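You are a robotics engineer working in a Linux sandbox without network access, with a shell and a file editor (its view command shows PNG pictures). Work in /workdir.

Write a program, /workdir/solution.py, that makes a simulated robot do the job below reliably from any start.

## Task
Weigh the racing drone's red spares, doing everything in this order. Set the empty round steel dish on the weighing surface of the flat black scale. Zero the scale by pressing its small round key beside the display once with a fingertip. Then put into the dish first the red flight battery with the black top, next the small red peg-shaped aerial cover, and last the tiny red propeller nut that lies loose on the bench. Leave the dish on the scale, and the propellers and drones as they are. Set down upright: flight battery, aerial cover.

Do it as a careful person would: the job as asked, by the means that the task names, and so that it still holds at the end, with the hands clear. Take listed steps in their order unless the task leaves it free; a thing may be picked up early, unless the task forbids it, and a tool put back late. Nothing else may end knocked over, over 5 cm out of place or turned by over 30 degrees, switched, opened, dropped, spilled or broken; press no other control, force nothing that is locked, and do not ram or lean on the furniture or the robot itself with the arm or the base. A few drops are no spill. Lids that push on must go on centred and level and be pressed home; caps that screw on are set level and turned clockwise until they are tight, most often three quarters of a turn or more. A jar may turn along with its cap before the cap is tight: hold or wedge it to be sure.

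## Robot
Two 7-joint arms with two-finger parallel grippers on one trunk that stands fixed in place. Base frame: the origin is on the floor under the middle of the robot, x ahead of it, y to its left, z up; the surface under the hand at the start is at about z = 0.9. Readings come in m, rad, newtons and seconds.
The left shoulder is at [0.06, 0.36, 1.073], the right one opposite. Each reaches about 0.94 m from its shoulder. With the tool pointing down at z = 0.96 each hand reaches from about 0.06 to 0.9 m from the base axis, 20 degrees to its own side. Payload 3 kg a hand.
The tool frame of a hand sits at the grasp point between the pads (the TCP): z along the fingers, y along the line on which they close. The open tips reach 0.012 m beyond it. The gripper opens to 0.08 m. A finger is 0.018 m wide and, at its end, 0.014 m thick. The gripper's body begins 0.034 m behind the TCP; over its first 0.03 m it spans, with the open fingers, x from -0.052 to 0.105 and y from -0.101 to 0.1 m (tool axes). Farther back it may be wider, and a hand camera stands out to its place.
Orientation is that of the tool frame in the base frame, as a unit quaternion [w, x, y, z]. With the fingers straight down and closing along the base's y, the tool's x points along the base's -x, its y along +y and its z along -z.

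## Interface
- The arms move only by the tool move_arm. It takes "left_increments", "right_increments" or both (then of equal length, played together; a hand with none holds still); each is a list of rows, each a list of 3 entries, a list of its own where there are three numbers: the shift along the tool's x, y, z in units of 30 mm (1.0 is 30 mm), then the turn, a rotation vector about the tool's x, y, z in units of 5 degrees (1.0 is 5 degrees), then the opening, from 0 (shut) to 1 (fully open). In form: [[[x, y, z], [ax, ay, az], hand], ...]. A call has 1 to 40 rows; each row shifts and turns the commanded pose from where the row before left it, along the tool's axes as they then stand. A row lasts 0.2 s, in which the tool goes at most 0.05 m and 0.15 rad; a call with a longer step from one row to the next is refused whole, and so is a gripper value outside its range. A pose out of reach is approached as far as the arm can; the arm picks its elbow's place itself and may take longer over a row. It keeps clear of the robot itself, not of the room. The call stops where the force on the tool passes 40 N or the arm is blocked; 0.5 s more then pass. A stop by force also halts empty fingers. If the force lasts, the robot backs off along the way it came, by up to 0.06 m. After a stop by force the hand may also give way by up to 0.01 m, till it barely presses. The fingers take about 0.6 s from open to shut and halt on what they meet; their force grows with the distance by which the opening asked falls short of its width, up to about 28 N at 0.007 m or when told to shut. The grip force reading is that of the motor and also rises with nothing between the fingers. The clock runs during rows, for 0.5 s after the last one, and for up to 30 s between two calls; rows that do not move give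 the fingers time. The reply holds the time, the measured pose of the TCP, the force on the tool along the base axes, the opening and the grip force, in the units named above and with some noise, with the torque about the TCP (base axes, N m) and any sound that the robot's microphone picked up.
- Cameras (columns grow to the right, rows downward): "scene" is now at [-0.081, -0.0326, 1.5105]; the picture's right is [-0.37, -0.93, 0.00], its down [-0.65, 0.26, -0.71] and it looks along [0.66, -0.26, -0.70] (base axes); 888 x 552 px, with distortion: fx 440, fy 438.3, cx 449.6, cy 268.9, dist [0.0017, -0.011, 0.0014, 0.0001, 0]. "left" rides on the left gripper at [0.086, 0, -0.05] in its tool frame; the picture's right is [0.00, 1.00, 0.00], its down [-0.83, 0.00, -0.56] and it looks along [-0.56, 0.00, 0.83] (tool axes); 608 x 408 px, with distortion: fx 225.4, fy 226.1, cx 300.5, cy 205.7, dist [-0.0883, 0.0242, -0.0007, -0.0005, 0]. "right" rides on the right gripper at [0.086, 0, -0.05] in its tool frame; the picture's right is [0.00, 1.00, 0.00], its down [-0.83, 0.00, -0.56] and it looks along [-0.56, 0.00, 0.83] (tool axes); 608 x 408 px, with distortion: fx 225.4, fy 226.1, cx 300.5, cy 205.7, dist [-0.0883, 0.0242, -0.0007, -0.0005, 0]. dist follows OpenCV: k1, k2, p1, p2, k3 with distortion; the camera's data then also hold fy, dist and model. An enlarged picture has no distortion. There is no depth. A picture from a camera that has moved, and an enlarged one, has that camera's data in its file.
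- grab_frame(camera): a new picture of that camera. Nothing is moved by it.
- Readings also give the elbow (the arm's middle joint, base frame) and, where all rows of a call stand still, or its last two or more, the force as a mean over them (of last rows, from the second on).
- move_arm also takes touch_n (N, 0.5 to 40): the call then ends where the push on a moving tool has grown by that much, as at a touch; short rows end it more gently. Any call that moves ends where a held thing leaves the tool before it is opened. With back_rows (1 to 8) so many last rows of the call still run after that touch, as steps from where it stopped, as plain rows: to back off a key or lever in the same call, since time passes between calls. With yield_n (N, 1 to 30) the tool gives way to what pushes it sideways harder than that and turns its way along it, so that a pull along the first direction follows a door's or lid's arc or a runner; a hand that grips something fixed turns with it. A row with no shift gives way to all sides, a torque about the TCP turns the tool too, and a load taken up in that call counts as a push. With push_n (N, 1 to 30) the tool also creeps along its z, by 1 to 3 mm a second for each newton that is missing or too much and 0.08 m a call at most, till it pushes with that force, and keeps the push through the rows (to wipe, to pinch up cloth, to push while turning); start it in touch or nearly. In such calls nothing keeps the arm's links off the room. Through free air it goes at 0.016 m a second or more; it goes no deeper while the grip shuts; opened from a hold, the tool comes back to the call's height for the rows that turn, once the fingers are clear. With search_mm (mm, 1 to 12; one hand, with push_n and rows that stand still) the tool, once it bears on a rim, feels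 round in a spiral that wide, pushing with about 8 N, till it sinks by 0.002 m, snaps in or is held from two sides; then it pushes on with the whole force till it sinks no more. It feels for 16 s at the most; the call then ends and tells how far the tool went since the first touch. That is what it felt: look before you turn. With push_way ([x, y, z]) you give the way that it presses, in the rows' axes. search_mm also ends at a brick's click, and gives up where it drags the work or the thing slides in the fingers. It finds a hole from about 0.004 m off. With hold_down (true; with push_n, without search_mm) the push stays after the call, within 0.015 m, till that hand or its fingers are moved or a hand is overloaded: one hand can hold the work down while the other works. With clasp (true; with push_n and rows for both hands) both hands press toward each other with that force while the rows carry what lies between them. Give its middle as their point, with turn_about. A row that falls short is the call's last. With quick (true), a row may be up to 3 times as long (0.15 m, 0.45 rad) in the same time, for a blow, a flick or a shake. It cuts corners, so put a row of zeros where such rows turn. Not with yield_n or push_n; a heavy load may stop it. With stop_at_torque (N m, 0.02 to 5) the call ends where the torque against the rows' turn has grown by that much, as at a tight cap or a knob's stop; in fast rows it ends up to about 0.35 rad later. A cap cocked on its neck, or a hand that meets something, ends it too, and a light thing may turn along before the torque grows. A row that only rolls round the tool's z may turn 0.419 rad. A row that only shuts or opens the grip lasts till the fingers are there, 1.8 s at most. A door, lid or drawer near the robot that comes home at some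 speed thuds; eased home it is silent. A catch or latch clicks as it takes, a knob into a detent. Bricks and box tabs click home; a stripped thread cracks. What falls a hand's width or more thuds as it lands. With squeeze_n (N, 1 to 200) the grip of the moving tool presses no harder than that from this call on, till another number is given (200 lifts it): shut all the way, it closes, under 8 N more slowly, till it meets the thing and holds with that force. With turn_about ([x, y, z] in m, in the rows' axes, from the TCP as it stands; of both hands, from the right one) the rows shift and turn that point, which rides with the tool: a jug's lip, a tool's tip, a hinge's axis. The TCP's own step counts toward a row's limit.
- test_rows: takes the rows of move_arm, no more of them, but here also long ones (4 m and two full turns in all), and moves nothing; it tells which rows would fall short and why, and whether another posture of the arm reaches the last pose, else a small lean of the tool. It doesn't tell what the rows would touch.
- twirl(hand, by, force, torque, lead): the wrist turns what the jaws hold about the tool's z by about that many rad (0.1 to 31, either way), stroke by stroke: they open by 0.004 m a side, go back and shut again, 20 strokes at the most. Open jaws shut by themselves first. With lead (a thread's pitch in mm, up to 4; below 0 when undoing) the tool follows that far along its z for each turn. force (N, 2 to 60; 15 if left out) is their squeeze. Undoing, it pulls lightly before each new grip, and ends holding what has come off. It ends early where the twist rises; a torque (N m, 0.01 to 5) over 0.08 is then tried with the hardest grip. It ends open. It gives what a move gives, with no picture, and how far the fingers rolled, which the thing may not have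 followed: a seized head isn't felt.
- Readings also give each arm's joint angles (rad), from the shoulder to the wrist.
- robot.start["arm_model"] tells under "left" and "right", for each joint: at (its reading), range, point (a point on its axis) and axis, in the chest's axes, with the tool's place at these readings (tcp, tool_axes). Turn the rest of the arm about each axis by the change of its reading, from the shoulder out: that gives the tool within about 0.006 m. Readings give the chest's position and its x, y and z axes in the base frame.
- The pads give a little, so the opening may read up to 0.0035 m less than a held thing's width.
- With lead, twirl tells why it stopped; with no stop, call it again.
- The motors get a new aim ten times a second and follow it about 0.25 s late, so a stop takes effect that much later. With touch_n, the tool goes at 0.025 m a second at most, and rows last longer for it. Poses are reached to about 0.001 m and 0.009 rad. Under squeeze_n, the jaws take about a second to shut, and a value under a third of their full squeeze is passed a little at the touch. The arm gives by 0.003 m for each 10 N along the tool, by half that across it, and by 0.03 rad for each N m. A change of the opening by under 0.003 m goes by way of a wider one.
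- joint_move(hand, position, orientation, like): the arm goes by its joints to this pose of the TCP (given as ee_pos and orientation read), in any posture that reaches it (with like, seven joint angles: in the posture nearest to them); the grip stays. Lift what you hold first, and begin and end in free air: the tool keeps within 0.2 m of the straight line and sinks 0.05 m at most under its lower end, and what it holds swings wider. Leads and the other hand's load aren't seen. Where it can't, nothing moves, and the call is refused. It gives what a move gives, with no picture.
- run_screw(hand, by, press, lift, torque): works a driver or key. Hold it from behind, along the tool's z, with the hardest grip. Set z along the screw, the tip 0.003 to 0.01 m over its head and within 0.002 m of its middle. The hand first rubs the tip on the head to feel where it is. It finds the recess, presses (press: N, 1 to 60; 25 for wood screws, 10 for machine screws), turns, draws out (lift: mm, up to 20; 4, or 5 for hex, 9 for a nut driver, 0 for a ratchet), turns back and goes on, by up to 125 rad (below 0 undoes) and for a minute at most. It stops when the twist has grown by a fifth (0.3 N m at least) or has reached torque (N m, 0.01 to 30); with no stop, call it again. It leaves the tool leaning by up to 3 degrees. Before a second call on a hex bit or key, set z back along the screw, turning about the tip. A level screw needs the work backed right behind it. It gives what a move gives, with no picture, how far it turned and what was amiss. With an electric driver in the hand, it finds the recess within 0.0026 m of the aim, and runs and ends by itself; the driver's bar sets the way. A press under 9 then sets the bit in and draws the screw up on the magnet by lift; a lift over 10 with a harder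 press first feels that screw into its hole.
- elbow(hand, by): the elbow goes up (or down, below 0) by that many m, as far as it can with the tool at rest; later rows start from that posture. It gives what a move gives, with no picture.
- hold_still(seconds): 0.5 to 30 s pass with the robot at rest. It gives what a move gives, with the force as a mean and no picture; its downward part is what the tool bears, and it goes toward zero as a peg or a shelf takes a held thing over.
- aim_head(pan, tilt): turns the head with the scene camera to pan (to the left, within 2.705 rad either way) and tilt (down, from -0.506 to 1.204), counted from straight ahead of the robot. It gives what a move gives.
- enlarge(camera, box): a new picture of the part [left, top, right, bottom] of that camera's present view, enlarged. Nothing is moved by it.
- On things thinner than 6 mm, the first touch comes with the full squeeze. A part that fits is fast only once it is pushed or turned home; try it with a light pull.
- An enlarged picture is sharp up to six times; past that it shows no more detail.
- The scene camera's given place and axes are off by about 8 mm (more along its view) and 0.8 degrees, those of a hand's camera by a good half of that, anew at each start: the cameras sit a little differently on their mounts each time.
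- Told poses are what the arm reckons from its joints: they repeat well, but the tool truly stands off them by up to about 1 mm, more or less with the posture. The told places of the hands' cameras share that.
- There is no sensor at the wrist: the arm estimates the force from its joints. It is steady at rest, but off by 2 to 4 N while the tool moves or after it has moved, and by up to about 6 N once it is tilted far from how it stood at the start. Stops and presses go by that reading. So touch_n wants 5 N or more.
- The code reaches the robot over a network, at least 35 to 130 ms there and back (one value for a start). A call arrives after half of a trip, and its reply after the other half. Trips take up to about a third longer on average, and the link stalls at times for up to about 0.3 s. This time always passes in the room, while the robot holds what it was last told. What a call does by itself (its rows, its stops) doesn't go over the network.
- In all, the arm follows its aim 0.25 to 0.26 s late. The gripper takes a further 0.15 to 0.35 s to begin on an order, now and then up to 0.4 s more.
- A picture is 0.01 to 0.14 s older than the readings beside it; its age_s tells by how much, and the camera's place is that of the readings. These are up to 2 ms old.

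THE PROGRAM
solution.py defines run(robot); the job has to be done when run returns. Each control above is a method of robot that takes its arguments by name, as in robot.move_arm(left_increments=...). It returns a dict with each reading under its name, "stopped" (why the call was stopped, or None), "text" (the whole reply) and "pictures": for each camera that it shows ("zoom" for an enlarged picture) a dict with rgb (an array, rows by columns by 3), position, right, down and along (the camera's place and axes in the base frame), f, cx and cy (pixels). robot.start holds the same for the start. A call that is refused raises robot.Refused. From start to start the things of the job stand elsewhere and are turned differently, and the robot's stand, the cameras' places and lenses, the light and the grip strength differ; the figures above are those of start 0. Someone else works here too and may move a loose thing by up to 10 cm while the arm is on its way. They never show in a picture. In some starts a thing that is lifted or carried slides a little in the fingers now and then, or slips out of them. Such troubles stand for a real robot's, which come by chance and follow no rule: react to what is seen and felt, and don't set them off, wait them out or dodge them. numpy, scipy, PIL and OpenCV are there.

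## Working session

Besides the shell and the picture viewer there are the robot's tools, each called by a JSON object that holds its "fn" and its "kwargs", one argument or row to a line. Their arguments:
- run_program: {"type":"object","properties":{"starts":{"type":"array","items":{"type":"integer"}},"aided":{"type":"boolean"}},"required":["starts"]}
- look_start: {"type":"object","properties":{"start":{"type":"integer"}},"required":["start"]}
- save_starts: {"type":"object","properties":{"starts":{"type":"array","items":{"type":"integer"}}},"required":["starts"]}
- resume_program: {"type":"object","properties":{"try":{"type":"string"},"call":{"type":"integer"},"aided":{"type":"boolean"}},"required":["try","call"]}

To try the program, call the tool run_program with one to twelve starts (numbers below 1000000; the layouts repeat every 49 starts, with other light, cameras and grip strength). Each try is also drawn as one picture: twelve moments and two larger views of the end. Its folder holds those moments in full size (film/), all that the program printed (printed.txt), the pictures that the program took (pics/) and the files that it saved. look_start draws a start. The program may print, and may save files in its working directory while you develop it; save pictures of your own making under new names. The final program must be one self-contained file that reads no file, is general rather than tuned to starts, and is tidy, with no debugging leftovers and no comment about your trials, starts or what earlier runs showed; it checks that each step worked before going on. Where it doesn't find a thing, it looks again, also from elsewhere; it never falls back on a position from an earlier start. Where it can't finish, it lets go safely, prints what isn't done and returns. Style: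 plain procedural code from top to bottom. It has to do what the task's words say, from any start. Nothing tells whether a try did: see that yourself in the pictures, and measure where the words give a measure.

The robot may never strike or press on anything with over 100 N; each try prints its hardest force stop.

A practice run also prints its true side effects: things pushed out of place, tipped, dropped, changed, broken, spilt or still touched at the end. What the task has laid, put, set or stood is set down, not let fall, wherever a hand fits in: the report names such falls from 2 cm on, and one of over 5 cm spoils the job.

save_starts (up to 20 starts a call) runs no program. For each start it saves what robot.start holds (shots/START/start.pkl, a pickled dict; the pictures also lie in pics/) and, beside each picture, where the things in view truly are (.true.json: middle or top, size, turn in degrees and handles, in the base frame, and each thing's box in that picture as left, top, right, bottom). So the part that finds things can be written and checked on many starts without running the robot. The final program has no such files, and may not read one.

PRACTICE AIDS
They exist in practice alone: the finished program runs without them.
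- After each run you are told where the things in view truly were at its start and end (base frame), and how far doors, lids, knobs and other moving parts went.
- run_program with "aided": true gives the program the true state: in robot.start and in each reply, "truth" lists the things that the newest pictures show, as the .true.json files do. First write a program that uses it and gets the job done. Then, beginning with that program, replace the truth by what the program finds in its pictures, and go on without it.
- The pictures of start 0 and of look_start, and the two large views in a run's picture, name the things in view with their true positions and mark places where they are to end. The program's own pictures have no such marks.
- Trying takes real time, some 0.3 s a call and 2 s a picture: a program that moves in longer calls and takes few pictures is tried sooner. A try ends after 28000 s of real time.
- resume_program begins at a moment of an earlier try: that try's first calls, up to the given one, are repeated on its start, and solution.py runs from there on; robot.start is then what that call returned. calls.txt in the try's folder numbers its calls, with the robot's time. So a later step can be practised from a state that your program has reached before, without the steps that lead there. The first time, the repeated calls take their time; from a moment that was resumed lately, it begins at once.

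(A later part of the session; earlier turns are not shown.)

```bash
cd /workdir && cat src/d_move.py src/z_dev.py; cat dev/sum.sh; cat dev/rep.py; cat build.sh
```

```text
# ---------------------------------------------------------------- moving

def command(control, **arguments):
    """Call a control that gives readings, and keep them; gives why it stopped early, if it did."""
    state['readings'] = getattr(state['robot'], control)(**arguments)
    return state['readings']['stopped']


def reading(hand, what):
    return np.array(state['readings'][f'{hand}_{what}'])


def stance_of(hand):
    axes = Rotation.from_quat(np.roll(reading(hand, 'orientation'), -1)).as_matrix()
    return reading(hand, 'ee_pos'), axes, arms[hand]['swivel']


def arrived(hand, stance):
    return norm(stance_of(hand)[0] - stance[0]) < 0.004


def gripping(hand, name):
    least, most = GRIPPED[name]
    return least < reading(hand, 'finger_gap') < most


def still_held(hand):
    """Note where the load is now, if there is one, and tell if the fingers still have it."""
    if arms[hand]['load']:
        name, (position, axes) = arms[hand]['load']
        tool, tool_turn, _ = stance_of(hand)
        things[name] = (tool + tool_turn @ position, tool_turn @ axes)
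        if not gripping(hand, name):
            print(f'The {name} slipped from the fingers.')
            arms[hand]['load'] = None
    return arms[hand]['load'] is not None


def send_rows(hand, rows, **options):
    """Play rows of (shift in m, turn in rad), both in the tool's axes."""
    rows = [[(shift / 0.03).tolist(), (np.degrees(twist) / 5).tolist(), arms[hand]['gap'] / 0.08]
            for shift, twist in rows]
    for first in range(0, len(rows), 40):
        stopped = command('move_arm', **{f'{hand}_increments': rows[first:first + 40]}, **options)
        if stopped:
            return stopped
    return None


def follow(hand, poses, step=0.025, **options):
    """Move the tool through poses in straight lines, by at most step a row."""
    rows, (position, axes, _) = [], stance_of(hand)
    for target, target_axes in poses:
        twist = Rotation.from_matrix(axes.T @ target_axes).as_rotvec()
        count = int(max(norm(target - position) / step, norm(twist) / 0.12)) + 1
        for _ in range(count):
            rows.append(((target - position) @ axes / count, twist / count))
            axes = axes @ Rotation.from_rotvec(twist / count).as_matrix()
        position = target
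    return send_rows(hand, rows, **options)


def set_gap(hand, gap, **options):
    arms[hand]['gap'] = gap
    send_rows(hand, [(np.zeros(3), np.zeros(3))] * 2, **options)


def swing(hand, postures):
    """Go through postures joint by joint, which keeps the elbow where it was planned."""
    for joints in postures:
        position, axes = frames(hand, joints)[-1]
        like = joints - arms[hand]['drift']
        try:
            stopped = command('joint_move', hand=hand, position=position.tolist(), like=like.tolist(),
                              orientation=np.roll(Rotation.from_matrix(axes).as_quat(), 1).tolist())
            arms[hand]['drift'] = np.clip(reading(hand, 'joint angles') - like, -0.2, 0.2)
        except state['robot'].Refused:
            stopped = follow(hand, [(position, axes)], 0.015)
        arms[hand]['swivel'] = swivel_of(hand, joints)
        if stopped:
            return stopped
    return None


def shift_to(hand, stance, step=0.02, **options):
    """A short move to a stance, with nothing in the way."""
    joints, reached = posture(hand, *stance)
    here = stance_of(hand)
    arms[hand]['swivel'] = stance[2]
    if reached and stretched(joints) and (norm(stance[0] - here[0]) > 0.06 or abs(stance[2]) > 20):
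        start, known = posture(hand, *here)
        start = start if known else reading(hand, 'joint angles')
        return swing(hand, np.linspace(start, joints, int(norm(stance[0] - here[0]) / (2.5 * step)) + 2)[1:])
    return follow(hand, [stance[:2]], step, **options)


def between(corners, step):
    """Postures along the lines that join these ones, no joint turning by more than step at a time."""
    return np.vstack([np.linspace(start, end, int(abs(end - start).max() / step) + 2)[1:]
                      for start, end in zip(corners, corners[1:])])


def route(hand, goal):
    """The lowest clear way to a stance: up, across by the joints, down. Gives the ends and corners of the middle part.

    A stretched arm may first draw back. Its links need no more room than they have at either end.
    """
    ends, gap = (stance_of(hand), goal), float(reading(hand, 'finger_gap'))
    name, held = arms[hand]['load'] or (None, None)
    wanted, options = COMFORT.copy(), []
    for end in ends:
        wanted[:4] = clearances(hand, posture(hand, *end)[0], gap, name, BENCH)[:4].clip(0.006, wanted[:4])
    for level in np.arange(min(end[0][2] for end in ends), 1.36, 0.012):
        above = [raised(hand, end, max(level - end[0][2], 0)) for end in ends]
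        ways = [[posture(hand, *stance)[0] for stance in above]]
        for (position, axes, swivel), joints in zip(above, ways[0]):
            back, reached = posture(hand, position - 0.1 * unit((position - shoulder(hand)) * [1, 1, 0]), axes, swivel)
            if reached and stretched(joints):
                ways.append([ways[0][0], back, ways[0][1]])
        for corners in ways:
            path = np.vstack([corners[0], between(corners, 0.05)])
            share = ease(hand, path, gap, name, BENCH, wanted).min()
            if name:
                swept = placed(*frames(hand, path)[-1], placed(*held, hull(name)))
                share = min(share, room(swept, name).min() / 0.014)
            options.append((share - 1.5 * level - 0.02 * len(corners), above, corners))
        if max(option[0] for option in options) > 0.96 - 1.5 * level - 0.01:
            break
    return max(options, key=lambda option: option[0])[1:]


def travel(hand, goal):
    """Take a hand, and what it holds, over everything in its way to a stance. Tells if both got there."""
    loaded = arms[hand]['load'] is not None
    for _ in range(3):
        (above_start, above_goal), corners = route(hand, goal)
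        if not stretched(np.array(corners)).any():
            arms[hand]['swivel'] = 0.0
            across = list(zip(*frames(hand, between(corners, 0.3))[-1]))[:-1]
            follow(hand, [above_start[:2], *across, above_goal[:2], goal[:2]], 0.018 if loaded else 0.035)
        elif not (shift_to(hand, above_start) or swing(hand, between(corners, 0.3))):
            shift_to(hand, goal)
        if loaded and not still_held(hand):
            return False
        if arrived(hand, goal):
            return True
    return False


def park(hand):
    if not arms[hand]['parked']:
        travel(hand, (np.array([0.42, 0.45 * SIDE[hand], 1.33]), tool_axes(-50 * SIDE[hand]), 0.0))
        arms[hand]['parked'] = True


def engage(hand):
    """One hand works at a time; the other one waits high at its side."""
    park('left' if hand == 'right' else 'right')
    arms[hand]['parked'] = False


# ---------------------------------------------------------------- looking

def snap(camera, box=None):
    if camera in SIDE:
        command('hold_still', seconds=0.5)
    if box:
        picture = state['robot'].enlarge(camera=camera, box=box)['pictures']['zoom']
    else:
        picture = state['robot'].grab_frame(camera=camera)['pictures'][camera]
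    view = make_view(camera, picture)
    if camera in SIDE:
        mask_fingers(view, *stance_of(camera)[:2], reading(camera, 'finger_gap'))
    if gains:
        classify(view)
    return view


def snap_head(point):
    """An enlarged picture from the head around a point."""
    size = np.array(state['head']['seen'].shape[::-1])
    corner = np.clip(project(state['head'], point) - size / 4.4, 0, size - size / 2.2 - 1)
    return snap('scene', np.r_[corner, corner + size / 2.2].astype(int).tolist())


# Where each hand stops to look on its flight over the bench.
LOOKOUTS = {
    'left': [(x, y, 1.24) for x, y in ((0.33, 0.3), (0.37, 0.2), (0.47, 0.25), (0.5, 0.13),
                                       (0.6, 0.17), (0.66, 0.08), (0.75, 0.1))],
    'right': [(x, y, 1.19) for x, y in ((0.32, -0.32), (0.34, -0.24), (0.42, -0.28), (0.47, -0.2), (0.57, -0.24),
                                        (0.6, -0.13), (0.68, -0.14), (0.72, -0.05), (0.78, -0.1))],
}
FOUND = {'scale': 0.5, 'dish': 0.53, 'battery': 0.5, 'cover': 0.6, 'nut': 0.45}


def survey():
    """Fly both hands over the bench, calibrate the cameras, map the clutter and find the things."""
    command('aim_head', pan=-0.1, tilt=0.75)
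    for hand in SIDE:
        position, axes, _ = stance_of(hand)
        follow(hand, [(position * [1, 1, 0] + UP * 1.28, axes),
                      (np.array([0.42, 0.45 * SIDE[hand], 1.33]), tool_axes(0))], 0.04)
        arms[hand]['gap'] = 0.004
    state['head'] = snap('scene')
    overviews, views = [state['head'], snap_head(np.array([0.55, -0.08, BENCH]))], []
    for hand, lookouts in LOOKOUTS.items():
        for k, lookout in enumerate(lookouts):
            axes = tool_axes((30 - 216 * k / (len(lookouts) - 1)) * SIDE[hand], 15 if k % 2 else 30)
            for aside in (-0.02, 0.02):
                follow(hand, [(lookout + aside * axes[:, 1], axes)], 0.04)
                views.append(snap(hand))
        follow(hand, [(np.array([0.42, 0.45 * SIDE[hand], 1.33]), tool_axes(-50 * SIDE[hand]))], 0.04)
    calibrate(overviews + views)
    for camera in mounts:
        gains[camera] = white_balance([view for view in overviews + views if view['camera'] == camera])
    for view in overviews + views:
        classify(view)
    map_heights(views)
    for name in HEIGHT:
        if not accept(name, locate(name, overviews + views[::2], np.array([0.62, 0.0, BENCH]), 0.45)):
            if not accept(name, locate(name, views[1::2], np.array([0.62, 0.0, BENCH]), 0.55), 0.8):
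                raise RuntimeError(f'the {name} is nowhere to be seen')
    map_clutter()


def accept(name, fit, strictness=1.0):
    """Take a fit as the thing's pose if it is good enough."""
    good = fit[0] > FOUND[name] * strictness
    if good:
        things[name] = fit[1:]
    return good


def look_over(point, yaw, height=0.19):
    """A view down on a point from a free hand, with the tool turned as near to that yaw as it can be."""
    yaws, leans, backs, rises = lattice(range(-180, 180, 20), (15, 35), (0, 0.06, 0.12), (0, 0.05, 0.1, 0.16)).T
    axes, options = tool_axes(yaws, leans), []
    for hand in SIDE:
        eye = point - backs[:, None] * unit((point - shoulder(hand)) * [1, 1, 0]) + UP * (height + rises[:, None])
        position = eye - apply(axes, HAND_CAMERA) - 0.05 * spin(yaws)[..., 0]
        joints, reached = posture(hand, position, axes, 0 * yaws)
        merit = (3 * ease(hand, joints, 0.04) + 0.5 * np.cos(np.radians(yaws - yaw)) - 4 * backs - 4 * rises
                 + 20 * (room(position) - 0.06).clip(max=0) - 0.5 * arms[hand]['parked']
                 - 0.5 * stretched(joints) - 3 * strain(joints) - 9 * ~reached)
        options.append((merit.max(), hand, (position[merit.argmax()], axes[merit.argmax()], 0.0)))
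    _, hand, stance = max(options, key=lambda option: option[0])
    engage(hand)
    travel(hand, stance)
    return snap(hand)


def search(name):
    """Find a thing that may have moved: first around where it was, then all over the bench."""
    last = ground(name, middle(name))
    around = [np.array([x, y, BENCH]) for x in (0.4, 0.6, 0.8) for y in (-0.25, -0.05, 0.15)]
    for point in [last] + sorted(around, key=lambda spot: norm(spot - last)):
        views = [look_over(point, yaw if point[1] < 0.15 else -yaw) for yaw in (170, 90, 10)] + [snap_head(point)]
        if accept(name, locate(name, [mask_load(name, view) for view in views], point, 0.18)):
            return
    raise RuntimeError(f'the {name} is nowhere to be seen')




# ---- development shim
import pickle, time, traceback
np.set_printoptions(precision=3, suppress=True, linewidth=220)
_LOG = open('log.txt', 'w')
_T = {}; _V = []; _S = []
_N = {'scale': 'kitchen scale', 'dish': 'steel parts dish', 'battery': 'flight battery', 'cover': 'aerial cover', 'nut': 'propeller nut'}
def _log(*a):
    print('%5.0f' % state['readings']['time'], *a, file=_LOG, flush=True)
def _desc(h, st):
    if st is None: return 'None'
    y, b, l = Rotation.from_matrix(st[1] @ np.diag([-1., 1, -1])).as_euler('ZXY', degrees=True)
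    return '%s %s y%.0f l%.0f b%.0f s%.0f' % (h[0], np.round(st[0], 4).tolist(), y, l, b, st[2])
def _true(n):
    t = _T.get(_N[n])
    return '' if not t else 'TRUE %s yaw %s tilt %s foot %s' % (t['centre'], t.get('yaw'), t.get('tilt'), t['foot_top_z'][0])
class _Robot:
    def __init__(s, r): s.r = r; s.start = r.start; s.Refused = r.Refused; s.n = 0
    def __getattr__(s, k):
        def f(**a):
            s.n += 1
            try: r = getattr(s.r, k)(**a)
            except s.Refused as e:
                _log('   REFUSED', k, e); raise
            for t in r.get('truth') or []:
                if t['name'] == 'propeller nut':
                    c = t['centre']; near = any(arms[h]['load'] and arms[h]['load'][0] == 'nut' and norm(stance_of(h)[0] - c) < .03 for h in arms)
                    if not (near or c[2] < .925 or ('steel parts dish' in _T and norm(np.subtract(c, _T['steel parts dish']['centre'])) < .07)): continue
                o = _T.get(t['name']); held = [_N[arms[h]['load'][0]] for h in arms if arms[h]['load']]
                if o and t['name'] in _N.values() and t['name'] not in held and norm(np.subtract(o['centre'], t['centre'])) > .004: _log('SHIFT', t['name'], o['centre'], t['centre'], t.get('tilt'))
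                _T[t['name']] = t
            if k in ('move_arm', 'joint_move') and gains:
                h = a.get('hand') or list(a)[0].split('_')[0]; state['readings'] = r; st = stance_of(h)
                q = reading(h, 'joint angles'); F = frames(h, q); u = unit(F[4][0] - F[0][0]); e = F[3][0] - F[0][0]; l = unit(np.cross(UP, u))
                _log('   #%d' % s.n, k[0], _desc(h, st), 'sw%.0f' % (-SIDE[h] * np.degrees(np.arctan2(e @ l, e @ np.cross(u, l)))), 'q4 %.2f' % q[3], 'gap', r[h + '_finger_gap'], 'F', r[h + '_wrist_force'], r['stopped'] or '', *[l for l in r['text'].split('\n') if 'heard' in l])
            return r
        return f
def _wrap(name, before=None, after=None):
    g = globals()[name]
    def f(*a, **k):
        if before: _log(name, before(*a, **k))
        r = g(*a, **k)
        if after: _log(name, '->', after(r, *a, **k))
        return r
    globals()[name] = f
def _fit(r, n, fit, *a):
    if fit[1] is None: return n + ' nothing'
    return '%s %s %.2f %s z%s yaw %.0f %s' % (n, r, fit[0], fit[1] + fit[2][:, 2] * HEIGHT[n] / 2, np.round(fit[2][:, 2], 1), np.degrees(np.arctan2(fit[2][1, 0], fit[2][0, 0])), _true(n))
def _keep(v, *a):
    _V.append(({k: (cv2.imencode('.png', x)[1] if k in ('rgb', 'seen') else x) for k, x in v.items() if k not in ('classes', 'colour')}, dict(_T), dict(things), {h: (stance_of(h), dict(arms[h])) for h in SIDE}))
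    held = [arms[h]['load'][0] for h in SIDE if arms[h]['load'] and h == v['camera']]
    if held: _log('HELD', held[0], middle(held[0]), _true(held[0]))
    return 'view %d %s' % (len(_V) - 1, v['camera'])
def _shares(h, n, st):
    if st is None: return ''
    return np.round(1000 * clearances(h, posture(h, *st)[0], OPENING[n] - .002, n, ground(n, st[0])[2])).astype(int)
_wrap('accept', after=_fit); _wrap('snap', after=_keep)
_wrap('pick', lambda h, n, st, k: '%s %s %s' % (n, _desc(h, st), _shares(h, n, st)), lambda r, *a: r)
_wrap('put', lambda h, g: g.__name__, lambda r, *a: r); _wrap('search', lambda n: n); _wrap('lower', lambda h: _shares(h, arms[h]['load'][0], raised(h, stance_of(h), -.025)))
_wrap('plan_transfer', after=lambda r, n, g, *a: '%s %.2f of %.2f' % (n, r[0], g[0][0]))
_wrap('cut_off', after=lambda r, n: '%s %s' % (r, np.round(state['cut'], 2))); _wrap('read_display', after=lambda r: '%s %.2f' % (r, state['green'])); _wrap('press_key', after=lambda r: r)
_wrap('travel', after=lambda r, h, g: 'ok' if r else 'FAILED ' + _desc(h, g))
def _route(r, h, g):
    n = arms[h]['load'] and arms[h]['load'][0]
    return '%s level %.3f corners %d %s' % (n, r[0][0][0][2], len(r[1]), np.round(1000 * clearances(h, between(r[1], .05), float(reading(h, 'finger_gap')), n, BENCH).min(0)).astype(int))
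_wrap('route', after=_route)
_run = run
def run(robot):
    t = time.time()
    try: _run(_Robot(robot))
    except Exception: traceback.print_exc(); _log(traceback.format_exc())
    if 'dish' in things:
        c = project(state['head'], middle('dish') + UP * .02); state['robot'].enlarge(camera='scene', box=[int(c[0] - 89), int(c[1] - 55), int(c[0] + 89), int(c[1] + 55)])
    for n in _N: _log('END', n, _true(n))
    _log('real %.0f cpu %.0f' % (time.time() - t, time.process_time()))
    pickle.dump((_V, dict(mounts), dict(gains), {k: state.get(k) for k in ('heights', 'bare')}), open('views.pkl', 'wb'))
#!/bin/bash
for d in "$@"; do echo "== $d"; grep -E "${P:-False|FAILED|search|pick [a-z]|on_bench|lower|REFUSED|cut_off|SHIFT|left the tool|blocked|limit|Trace|real|thud}" $d/log.txt | sed -E 's/ +/ /g; s/TRUE/T/; s/z\[0\. 0\. 1\.\]//; s/\(the readings.*//; s/; the commanded.*//' | cut -c1-170; done
def edit(p,*pairs):
    s=open('src/'+p).read()
    for a,b in zip(pairs[::2],pairs[1::2]):
        if isinstance(a,tuple):
            i=s.index(a[0]);j=s.index(a[1],i+1) if a[1] else len(s);s=s[:i]+b+s[j:]
        else:
            assert s.count(a)==1,(s.count(a),a);s=s.replace(a,b)
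    open('src/'+p,'w').write(s)
#!/bin/bash
# build.sh dev | final
cd /workdir
if [ "$1" = dev ]; then cat src/[a-z]_*.py > solution.py; else cat src/[a-y]_*.py | grep -v '#DEBUG' > solution.py; fi
python -c "import ast;ast.parse(open('solution.py').read())"; wc -l solution.py
```

```bash
cd /workdir && cat src/b_pictures.py
```

```text
# ---------------------------------------------------------------- pictures

def make_view(camera, picture):
    """An undistorted picture with its camera's data and a mask of the usable pixels."""
    lens = np.array([[picture['f'], 0, picture['cx']],
                     [0, picture.get('fy', picture['f']), picture['cy']], [0, 0, 1.0]])
    distortion = np.array(picture.get('dist', np.zeros(5)), float)
    rgb = cv2.undistort(np.asarray(picture['rgb'], np.uint8), lens, distortion)
    view = {'camera': camera, 'lens': lens, 'rgb': rgb, 'seen': np.ones(rgb.shape[:2], np.uint8),
            'enough': 0.6, 'position': np.array(picture['position'], float),
            'axes': np.column_stack([picture['right'], picture['down'], picture['along']])}
    correct_mount(view)
    return view


def correct_mount(view):
    error = mounts[view['camera']]
    view['eye'] = view['position'] + view['axes'] @ error[:3]
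    view['matrix'] = view['lens'] @ (view['axes'] @ Rotation.from_rotvec(error[3:]).as_matrix()).T


def project(view, points):
    pixel = (points - view['eye']) @ view['matrix'].T
    return pixel[..., :2] / np.maximum(pixel[..., 2:], 1e-3)


def pixels(view, points):
    """Rows and columns of points in a view, and which of them it shows."""
    pixel = project(view, points).round().astype(int)
    height, width = view['seen'].shape
    row, column = pixel[..., 1].clip(0, height - 1), pixel[..., 0].clip(0, width - 1)
    return row, column, (row == pixel[..., 1]) & (column == pixel[..., 0]) & (view['seen'][row, column] > 0)


def mask_fingers(view, position, axes, gap):
    for side in (-1, 1):
        corners = np.array([(x, side * (gap / 2 + y), z)
                            for z, wide, thick in ((0.013, 0.011, 0.017), (-0.034, 0.015, 0.045))
                            for x in (-wide, wide) for y in (-0.002, thick)])
        outline = cv2.convexHull(project(view, position + corners @ axes.T).astype(np.int32))
        cv2.fillConvexPoly(view['seen'], outline, 0)


def mask_load(name, view):
    """A copy of a view without the things that stand on this one; less of it then has to show."""
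    view = dict(view, seen=view['seen'].copy())
    for other, (foot, _) in things.items():
        if foot[2] > things[name][0][2] + 0.01 and norm(foot - things[name][0]) < RADIUS[name]:
            corners = project(view, point_of(other, 1.1 * hull(other))).astype(np.int32)
            cv2.fillConvexPoly(view['seen'], cv2.convexHull(corners), 0)
            view['enough'] = 0.15
    return view


def calibrate(views):
    """Find how the cameras sit on their mounts: rays to the same feature have to meet."""
    sift, features = cv2.SIFT_create(contrastThreshold=0.015, enable_precise_upscale=True), []
    for view in views:
        grey = 255 * (cv2.cvtColor(view['rgb'], cv2.COLOR_RGB2GRAY) / 255) ** 0.7
        keys, codes = sift.detectAndCompute(grey.astype(np.uint8), view['seen'])
        features.append(([(*key.pt, 1) for key in keys], np.sqrt(codes / codes.sum(1, keepdims=True))))
    pairs, spots = [], []
    for i, j in itertools.combinations(range(len(views)), 2):
        if norm(views[i]['eye'] - views[j]['eye']) > 0.02:
            for best, second in cv2.BFMatcher().knnMatch(features[i][1], features[j][1], k=2):
                if best.distance < 0.75 * second.distance:
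                    pairs.append((i, j))
                    spots.append((features[i][0][best.queryIdx], features[j][0][best.trainIdx]))
    pairs, spots = np.array(pairs), np.array(spots)

    def misses(errors):
        mounts.update(zip(mounts, errors.reshape(3, 6)))
        for view in views:
            correct_mount(view)
        rays = unit(apply(np.linalg.inv([view['matrix'] for view in views])[pairs], spots))
        base = np.diff(np.array([view['eye'] for view in views])[pairs], axis=1)
        skew = dot(np.cross(rays[:, 0], rays[:, 1]), base[:, 0])[:, 0]
        return np.r_[225 * skew / norm(norm(np.cross(base, rays))), errors / 0.02]

    errors = np.zeros(18)
    for limit in (10, 1.5, 0.8):
        good = abs(misses(errors)[:len(pairs)]) < limit
        pairs, spots = pairs[good], spots[good]
        errors = least_squares(misses, errors, loss='soft_l1', f_scale=0.3, x_scale=0.005).x
    misses(errors)


def white_balance(views):
    """Channel gains that give the bench, which fills most of these views, its beige."""
    points = lattice(np.arange(0.35, 0.85, 0.01), np.arange(-0.3, 0.3, 0.01), [BENCH])
    colours = []
    for view in views:
        row, column, shown = pixels(view, points)
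        colours.append(view['rgb'][row, column][shown] + 0.5)
    colours = np.vstack(colours)
    colours = colours[(colours[:, 1] > 105) & (colours[:, 1] < 215)]
    return np.median((colours[:, 1:2] + [14, 0, -21]) / colours, 0).astype(np.float32)


RED, DARK, PALE, GREEN, GLOSSY, STEEL, EDGE, BARE, NOT_RED, PLAIN = range(10)


def classify(view):
    """Give each pixel its share in the classes above."""
    view['colour'] = cv2.GaussianBlur(view['rgb'].astype(np.float32), (0, 0), 0.7) * gains[view['camera']]
    r, g, b = cv2.split(view['colour'])
    tinge = g - (r + b) / 2
    red = ramp((r - 1.5 * g + 0.5 * b) / (r + 25), 0.1, 0.38)
    bare = (ramp((r - b) / np.minimum(0.2 * g + 3, 17), 0.75, 1.25) * ramp(r - b, 60, 50)
            * ramp(abs(tinge - 3), 11, 7) * ramp(g, 32, 45) * (1 - red))
    steel = (1 - bare) * (1 - red)
    dark = steel * ramp(g, 110, 60)
    green = ramp(tinge, 3, 8) * ramp(g - r, 0, 5) * ramp(g - r, 40, 30) * ramp(g, 60, 90)
    light = cv2.GaussianBlur(np.log(g + 30), (0, 0), 0.6)
    edge = cv2.magnitude(cv2.Sobel(light, -1, 1, 0), cv2.Sobel(light, -1, 0, 1))
    edge = cv2.GaussianBlur(ramp(edge, 0.1, 0.5), (0, 0), 1.5)
    view['classes'] = (255 * cv2.merge([
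        red, dark, (1 - red) * ramp(g, 60, 100), green, (steel * (1 - green) + dark) / 2, steel * (1 - 0.6 * edge),
        edge, bare, 1 - red, (1 - red) * (1 - 0.7 * steel * ramp(g, 80, 45))])).astype(np.uint8)


# ---------------------------------------------------------------- the map of the clutter

def stereo_points(first, second):
    """Points on whatever is not bare bench, from two views side by side."""
    base = second['eye'] - first['eye']
    right, focal = unit(base), 300
    down = unit(np.cross(first['matrix'][2], right))
    level = np.array([[focal, 0, 500], [0, focal, 270], [0, 0, 1]]) @ [right, down, np.cross(right, down)]
    pair = [cv2.warpPerspective((255 * ramp(view['colour'], 0, 255) ** 0.6).astype(np.uint8),
                                level @ np.linalg.inv(view['matrix']), (900, 540)) for view in (first, second)]
    matcher = cv2.StereoSGBM_create(0, 96, 5, 300, 2400, 1, uniquenessRatio=12, speckleWindowSize=60,
                                    speckleRange=1, mode=cv2.STEREO_SGBM_MODE_HH)
    shift = matcher.compute(*pair) / 16
    row, column = np.nonzero(shift > 15)
    depth = focal * norm(base) / shift[row, column]
    points = first['eye'] + depth[:, None] * np.c_[column, row, np.ones(len(row))] @ np.linalg.inv(level).T
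    for view in (first, second):
        row, column, shown = pixels(view, points)
        points = points[shown & (ndimage.maximum_filter(view['classes'][..., BARE], 3)[row, column] < 128)]
    return points


def cells_of(points):
    index = ((points - CORNER) / CELL).round().astype(int).clip(0, CELLS - 1)
    return index[..., 0], index[..., 1], index[..., 2]


def seen_through(views, points):
    """In how many of the views bare bench shows at these points."""
    count = np.zeros(len(points), int)
    for view in views:
        row, column, shown = pixels(view, points)
        count += shown & (ndimage.minimum_filter(view['classes'][..., BARE], 3)[row, column] > 128)
    return count


def map_heights(views):
    """The height of the clutter over each cell of the bench, and where the bench is bare."""
    hits, votes = np.zeros(CELLS, np.uint8), np.zeros(CELLS, np.uint8)
    for first, second in zip(views[::2], views[1::2]):
        points = stereo_points(first, second)
        hit = np.zeros(CELLS, np.uint8)
        hit[cells_of(points[((points > CORNER) & (points < CORNER + CELL * CELLS)).all(1)])] = 1
        hits += hit
        votes += ndimage.maximum_filter(hit, (1, 1, 3))
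    cells = np.argwhere((votes >= 2) & (2 * hits > ndimage.maximum_filter(hits, (1, 1, 5))))
    cells = cells[seen_through(views, CORNER + CELL * cells) < 3]
    full = np.zeros(CELLS, np.float32)
    full[tuple(cells.T)] = 1
    cells = cells[ndimage.uniform_filter(full, 5)[tuple(cells.T)] * 125 > 6.5]
    state['heights'] = np.zeros(CELLS[:2])
    np.maximum.at(state['heights'], (cells[:, 0], cells[:, 1]), CELL * cells[:, 2])
    state['bare'] = seen_through(views, bench_cells().reshape(-1, 3)).reshape(CELLS[:2]) >= 3


def bench_cells():
    return CORNER + CELL * lattice(range(CELLS[0]), range(CELLS[1]), [0]).reshape(*CELLS[:2], 3)


def map_clutter():
    """Take the things of the job out of the map, and tabulate the distance to what is left."""
    heights, bare = state['heights'], state['bare']
    for name, (position, _) in things.items():
        if name == 'scale':
            under = distance_to(name, bench_cells()) < 0.008
        else:
            under = norm(bench_cells() - position) < RADIUS[name] + (0.005 if name == 'cover' else 0.012)
        low = under & (heights < min(HEIGHT[name] + 0.035, 0.082))
        heights[low], bare[low] = 0, True
        patches = ndimage.label(heights, np.ones((3, 3)))[0]
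        heights[~np.isin(patches, patches[~under])] = 0     # what is higher stays only if it reaches in from outside
    low = heights < 0.06                                    # lone spikes on low clutter are noise
    heights[low] = np.minimum(heights, ndimage.percentile_filter(heights, 75, 5).clip(CELL))[low]
    unseen = ndimage.distance_transform_edt(~bare & (heights == 0), CELL) > 0.014
    unseen[:np.argmax(bare.mean(1) > 0.6) + 15] = False     # the free space before the bench's front edge
    heights[unseen] = 0.3                                   # what could not be measured counts as tall
    filled = (CELL * np.arange(CELLS[2]) <= heights[..., None]) & (heights[..., None] > 0)
    state['room'] = ndimage.distance_transform_edt(~filled, CELL).astype(np.float32)


# ---------------------------------------------------------------- finding the things

def outline(name, eyes, rays):
    """Cast rays from each eye (in the thing's frame) at a thing.

    Gives the points where they hit it or just pass it, and the class that a picture should show
    there; rays that pass far off come last, with the class -1.
    """
    margin = {'scale': 0.008, 'dish': 0.008, 'battery': 0.005}.get(name, 0.0035)
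    centre = UP * HEIGHT[name] / 2
    reach = np.hypot(RADIUS[name] * (1.25 if name == 'scale' else 1), centre[2]) + margin
    sight = unit(centre - eyes)[:, None]
    across = unit(np.cross(sight, [0.31, 0.53, 0.79]))
    k = np.random.default_rng(0).permutation(rays)[:, None]
    points = centre + reach * np.sqrt(k / rays) * (np.cos(2.39996 * k) * across
                                                   + np.sin(2.39996 * k) * np.cross(sight, across))
    way = unit(points - eyes[:, None])
    points = points - reach * way
    nearest, miss = points.copy(), np.ones(points.shape[:2])
    for _ in range(32):
        distance = solid(name, points)
        closer = distance < miss
        nearest[closer], miss[closer] = points[closer], distance[closer]
        points += way * (np.maximum(distance, reach / 25) * (distance > 1e-4))[..., None]
    x, y, z = np.moveaxis(nearest, -1, 0)
    paint, backdrop = RED, NOT_RED
    if name == 'scale':
        paint, backdrop = np.where((abs(x - DISPLAY[0]) < 0.0125) & (abs(y) < 0.03), GREEN, GLOSSY), BARE
    elif name == 'dish':
        ring = (z > HEIGHT[name] - 0.002) | (np.hypot(np.hypot(x, y) - DISH_FLOOR[0], z - DISH_FLOOR[1]) < 0.0015)
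        paint, backdrop = np.where(ring, EDGE, STEEL), BARE
    elif name == 'battery':
        label = (abs(y) > 0.016) & (abs(x) < 0.0155)
        black = (abs(z - 0.0355) > 0.033) | (label & (abs(z - 0.039) > 0.023))
        paint, backdrop = np.where(black, DARK, np.where(label, PALE, RED)), PLAIN
    paint = np.where(miss <= 1e-4, paint, np.where(miss < margin, backdrop, -1))
    order = np.argsort(paint < 0, axis=1, kind='stable')[:, :(paint >= 0).sum(1).max()]
    return np.take_along_axis(nearest, order[..., None], 1), np.take_along_axis(paint, order, 1)


def agreement(view, positions, axes, points, paint):
    """How well one view shows an outline in each of these poses: 0 to 1, or -1 out of sight."""
    row, column, shown = pixels(view, positions[:, None] + points @ axes.transpose(0, 2, 1))
    value = view['classes'][row, column, paint]
    score, weights, around = 0, 1e-6, 1
    for kind in np.flatnonzero(np.bincount(paint.ravel() + 1)[1:]):
        used = shown & (paint == kind)
        area = used.sum(1)
        share = (value * used).sum(1) / np.maximum(255 * area, 1)
        if kind >= BARE:
            around = 0.7 + 0.3 * share if kind == BARE else share ** 2
        else:
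            weight = (paint == kind).sum(1) * {RED: 3, EDGE: 8, GREEN: 10}.get(kind, 1)
            score, weights = score + weight * np.log(0.05 + 0.95 * share), weights + weight
    in_sight = (shown & (paint >= 0)).sum(1) > view['enough'] * (paint >= 0).sum(1)
    return np.where(in_sight, np.exp(score / weights) * around, -1)


def consensus(scores):
    """The mean over the better views, since others may be blocked; two at least, if there are two."""
    scores = -np.sort(-np.array(scores), 0)
    needed = np.maximum(np.ceil((scores >= 0).sum(0) * 0.6), min(2, len(scores)))
    return (scores.clip(0) * (np.arange(len(scores))[:, None] < needed)).sum(0) / needed


def resting_poses(name):
    """The ways a thing can rest: its axes, and the height of its middle over the ground."""
    yaws = {'scale': range(0, 360, 15), 'battery': range(0, 180, 20)}.get(name, [0])
    poses = [(spin(yaw), HEIGHT[name] / 2) for yaw in yaws]
    lying = {'battery': [(90, 0, 0.019), (90, 90, 0.019)], 'cover': [(100, 0, 0.01)]}.get(name, [])
    return poses + [(turn('ZYZ', yaw, tip, roll), height)
                    for tip, roll, height in lying for yaw in range(0, 360, 30)]


def refine(name, views, position, axes, spread, normal=UP):
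    """Slide and turn a pose in the plane with that normal till it fits best: score, position, axes."""
    centre = UP * HEIGHT[name] / 2
    pivot = position + axes @ centre
    views = [view for view in views if pixels(view, pivot)[2]] or views
    swing = 0.1 if name == 'scale' else 0.25 * (name == 'battery' or axes[:, 2] @ normal < 0.9)
    for shrink in (1, 0.7, 0.45, 0.3, 0.15):
        angles = np.unique(np.linspace(-swing, swing, 5)) * shrink
        turned = Rotation.from_rotvec(angles[:, None] * normal).as_matrix() @ axes
        which = np.arange(150) % len(turned)
        pivots = pivot + np.cross(rng.normal(size=(150, 3)), normal) * spread * shrink
        pivots[:len(turned)] = pivot
        scores = []
        for view in views:
            points, paint = outline(name, (view['eye'] - pivot) @ turned + centre, 500 + 3000 // len(views))
            scores.append(agreement(view, pivots - turned[which] @ centre, turned[which], points[which], paint[which]))
        score = consensus(scores)
        pivot, axes = pivots[score.argmax()], turned[which[score.argmax()]]
    return score.max(), pivot - axes @ centre, axes


def locate(name, views, near, reach):
    """The best fit of a thing within reach of a point: its score, position and axes."""
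    step = min(RADIUS[name] / 3, 0.012 if name == 'scale' else 0.006)
    ticks = np.arange(-reach, reach, step)
    spots = ground(name, near + lattice(ticks, ticks, [0]))
    kind, hints, looks = {'scale': GLOSSY, 'dish': STEEL}.get(name, RED), 0, 0
    for view in views:
        row, column, shown = pixels(view, spots + UP * min(HEIGHT[name] / 2, 0.025))
        hint = (shown & (view['classes'][row, column, kind] > 80)).reshape(len(ticks), -1)
        hints = hints + ndimage.maximum_filter(hint, 9 if name == 'battery' else 3).ravel() * shown
        looks = looks + shown
    clutter = ndimage.minimum_filter(state['heights'], 5)[cells_of(spots)[:2]]
    spots = spots[(hints >= 0.41 * looks) & (clutter < HEIGHT[name] + 0.02)]
    if not len(spots):
        return 0, None, None
    views = sorted(views, key=lambda view: -pixels(view, spots)[2].mean())
    rests = resting_poses(name)
    axes = np.repeat([rest[0] for rest in rests], len(spots), 0)
    positions = np.vstack([spots + UP * rest[1] for rest in rests]) - axes @ (UP * HEIGHT[name] / 2)
    points, paint = state['outlines'][name]
    for count, used in ((100, views[:4]), (400, views)):
        score = []
        for part in np.array_split(np.arange(len(axes)), len(axes) // 1500 + 1):
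            sides = [(apply(axes[part].transpose(0, 2, 1), view['eye'] - positions[part]) @ SIGHTS.T).argmax(1)
                     for view in used]
            score.append(consensus([agreement(view, positions[part], axes[part], points[k, :count], paint[k, :count])
                                    for view, k in zip(used, sides)]))
        best = np.argsort(-np.concatenate(score))[:800]
        positions, axes = positions[best], axes[best]
    fits = []
    while len(positions) and len(fits) < 3:
        fits.append(refine(name, views, positions[0], axes[0], step))
        other = (norm(positions - positions[0]) > RADIUS[name]) | (abs(axes[:, 2] - axes[0, 2]).max(1) > 0.5)
        positions, axes = positions[other], axes[other]
    state['fits'] = fits  #DEBUG
    return max(fits, key=lambda fit: fit[0])
```

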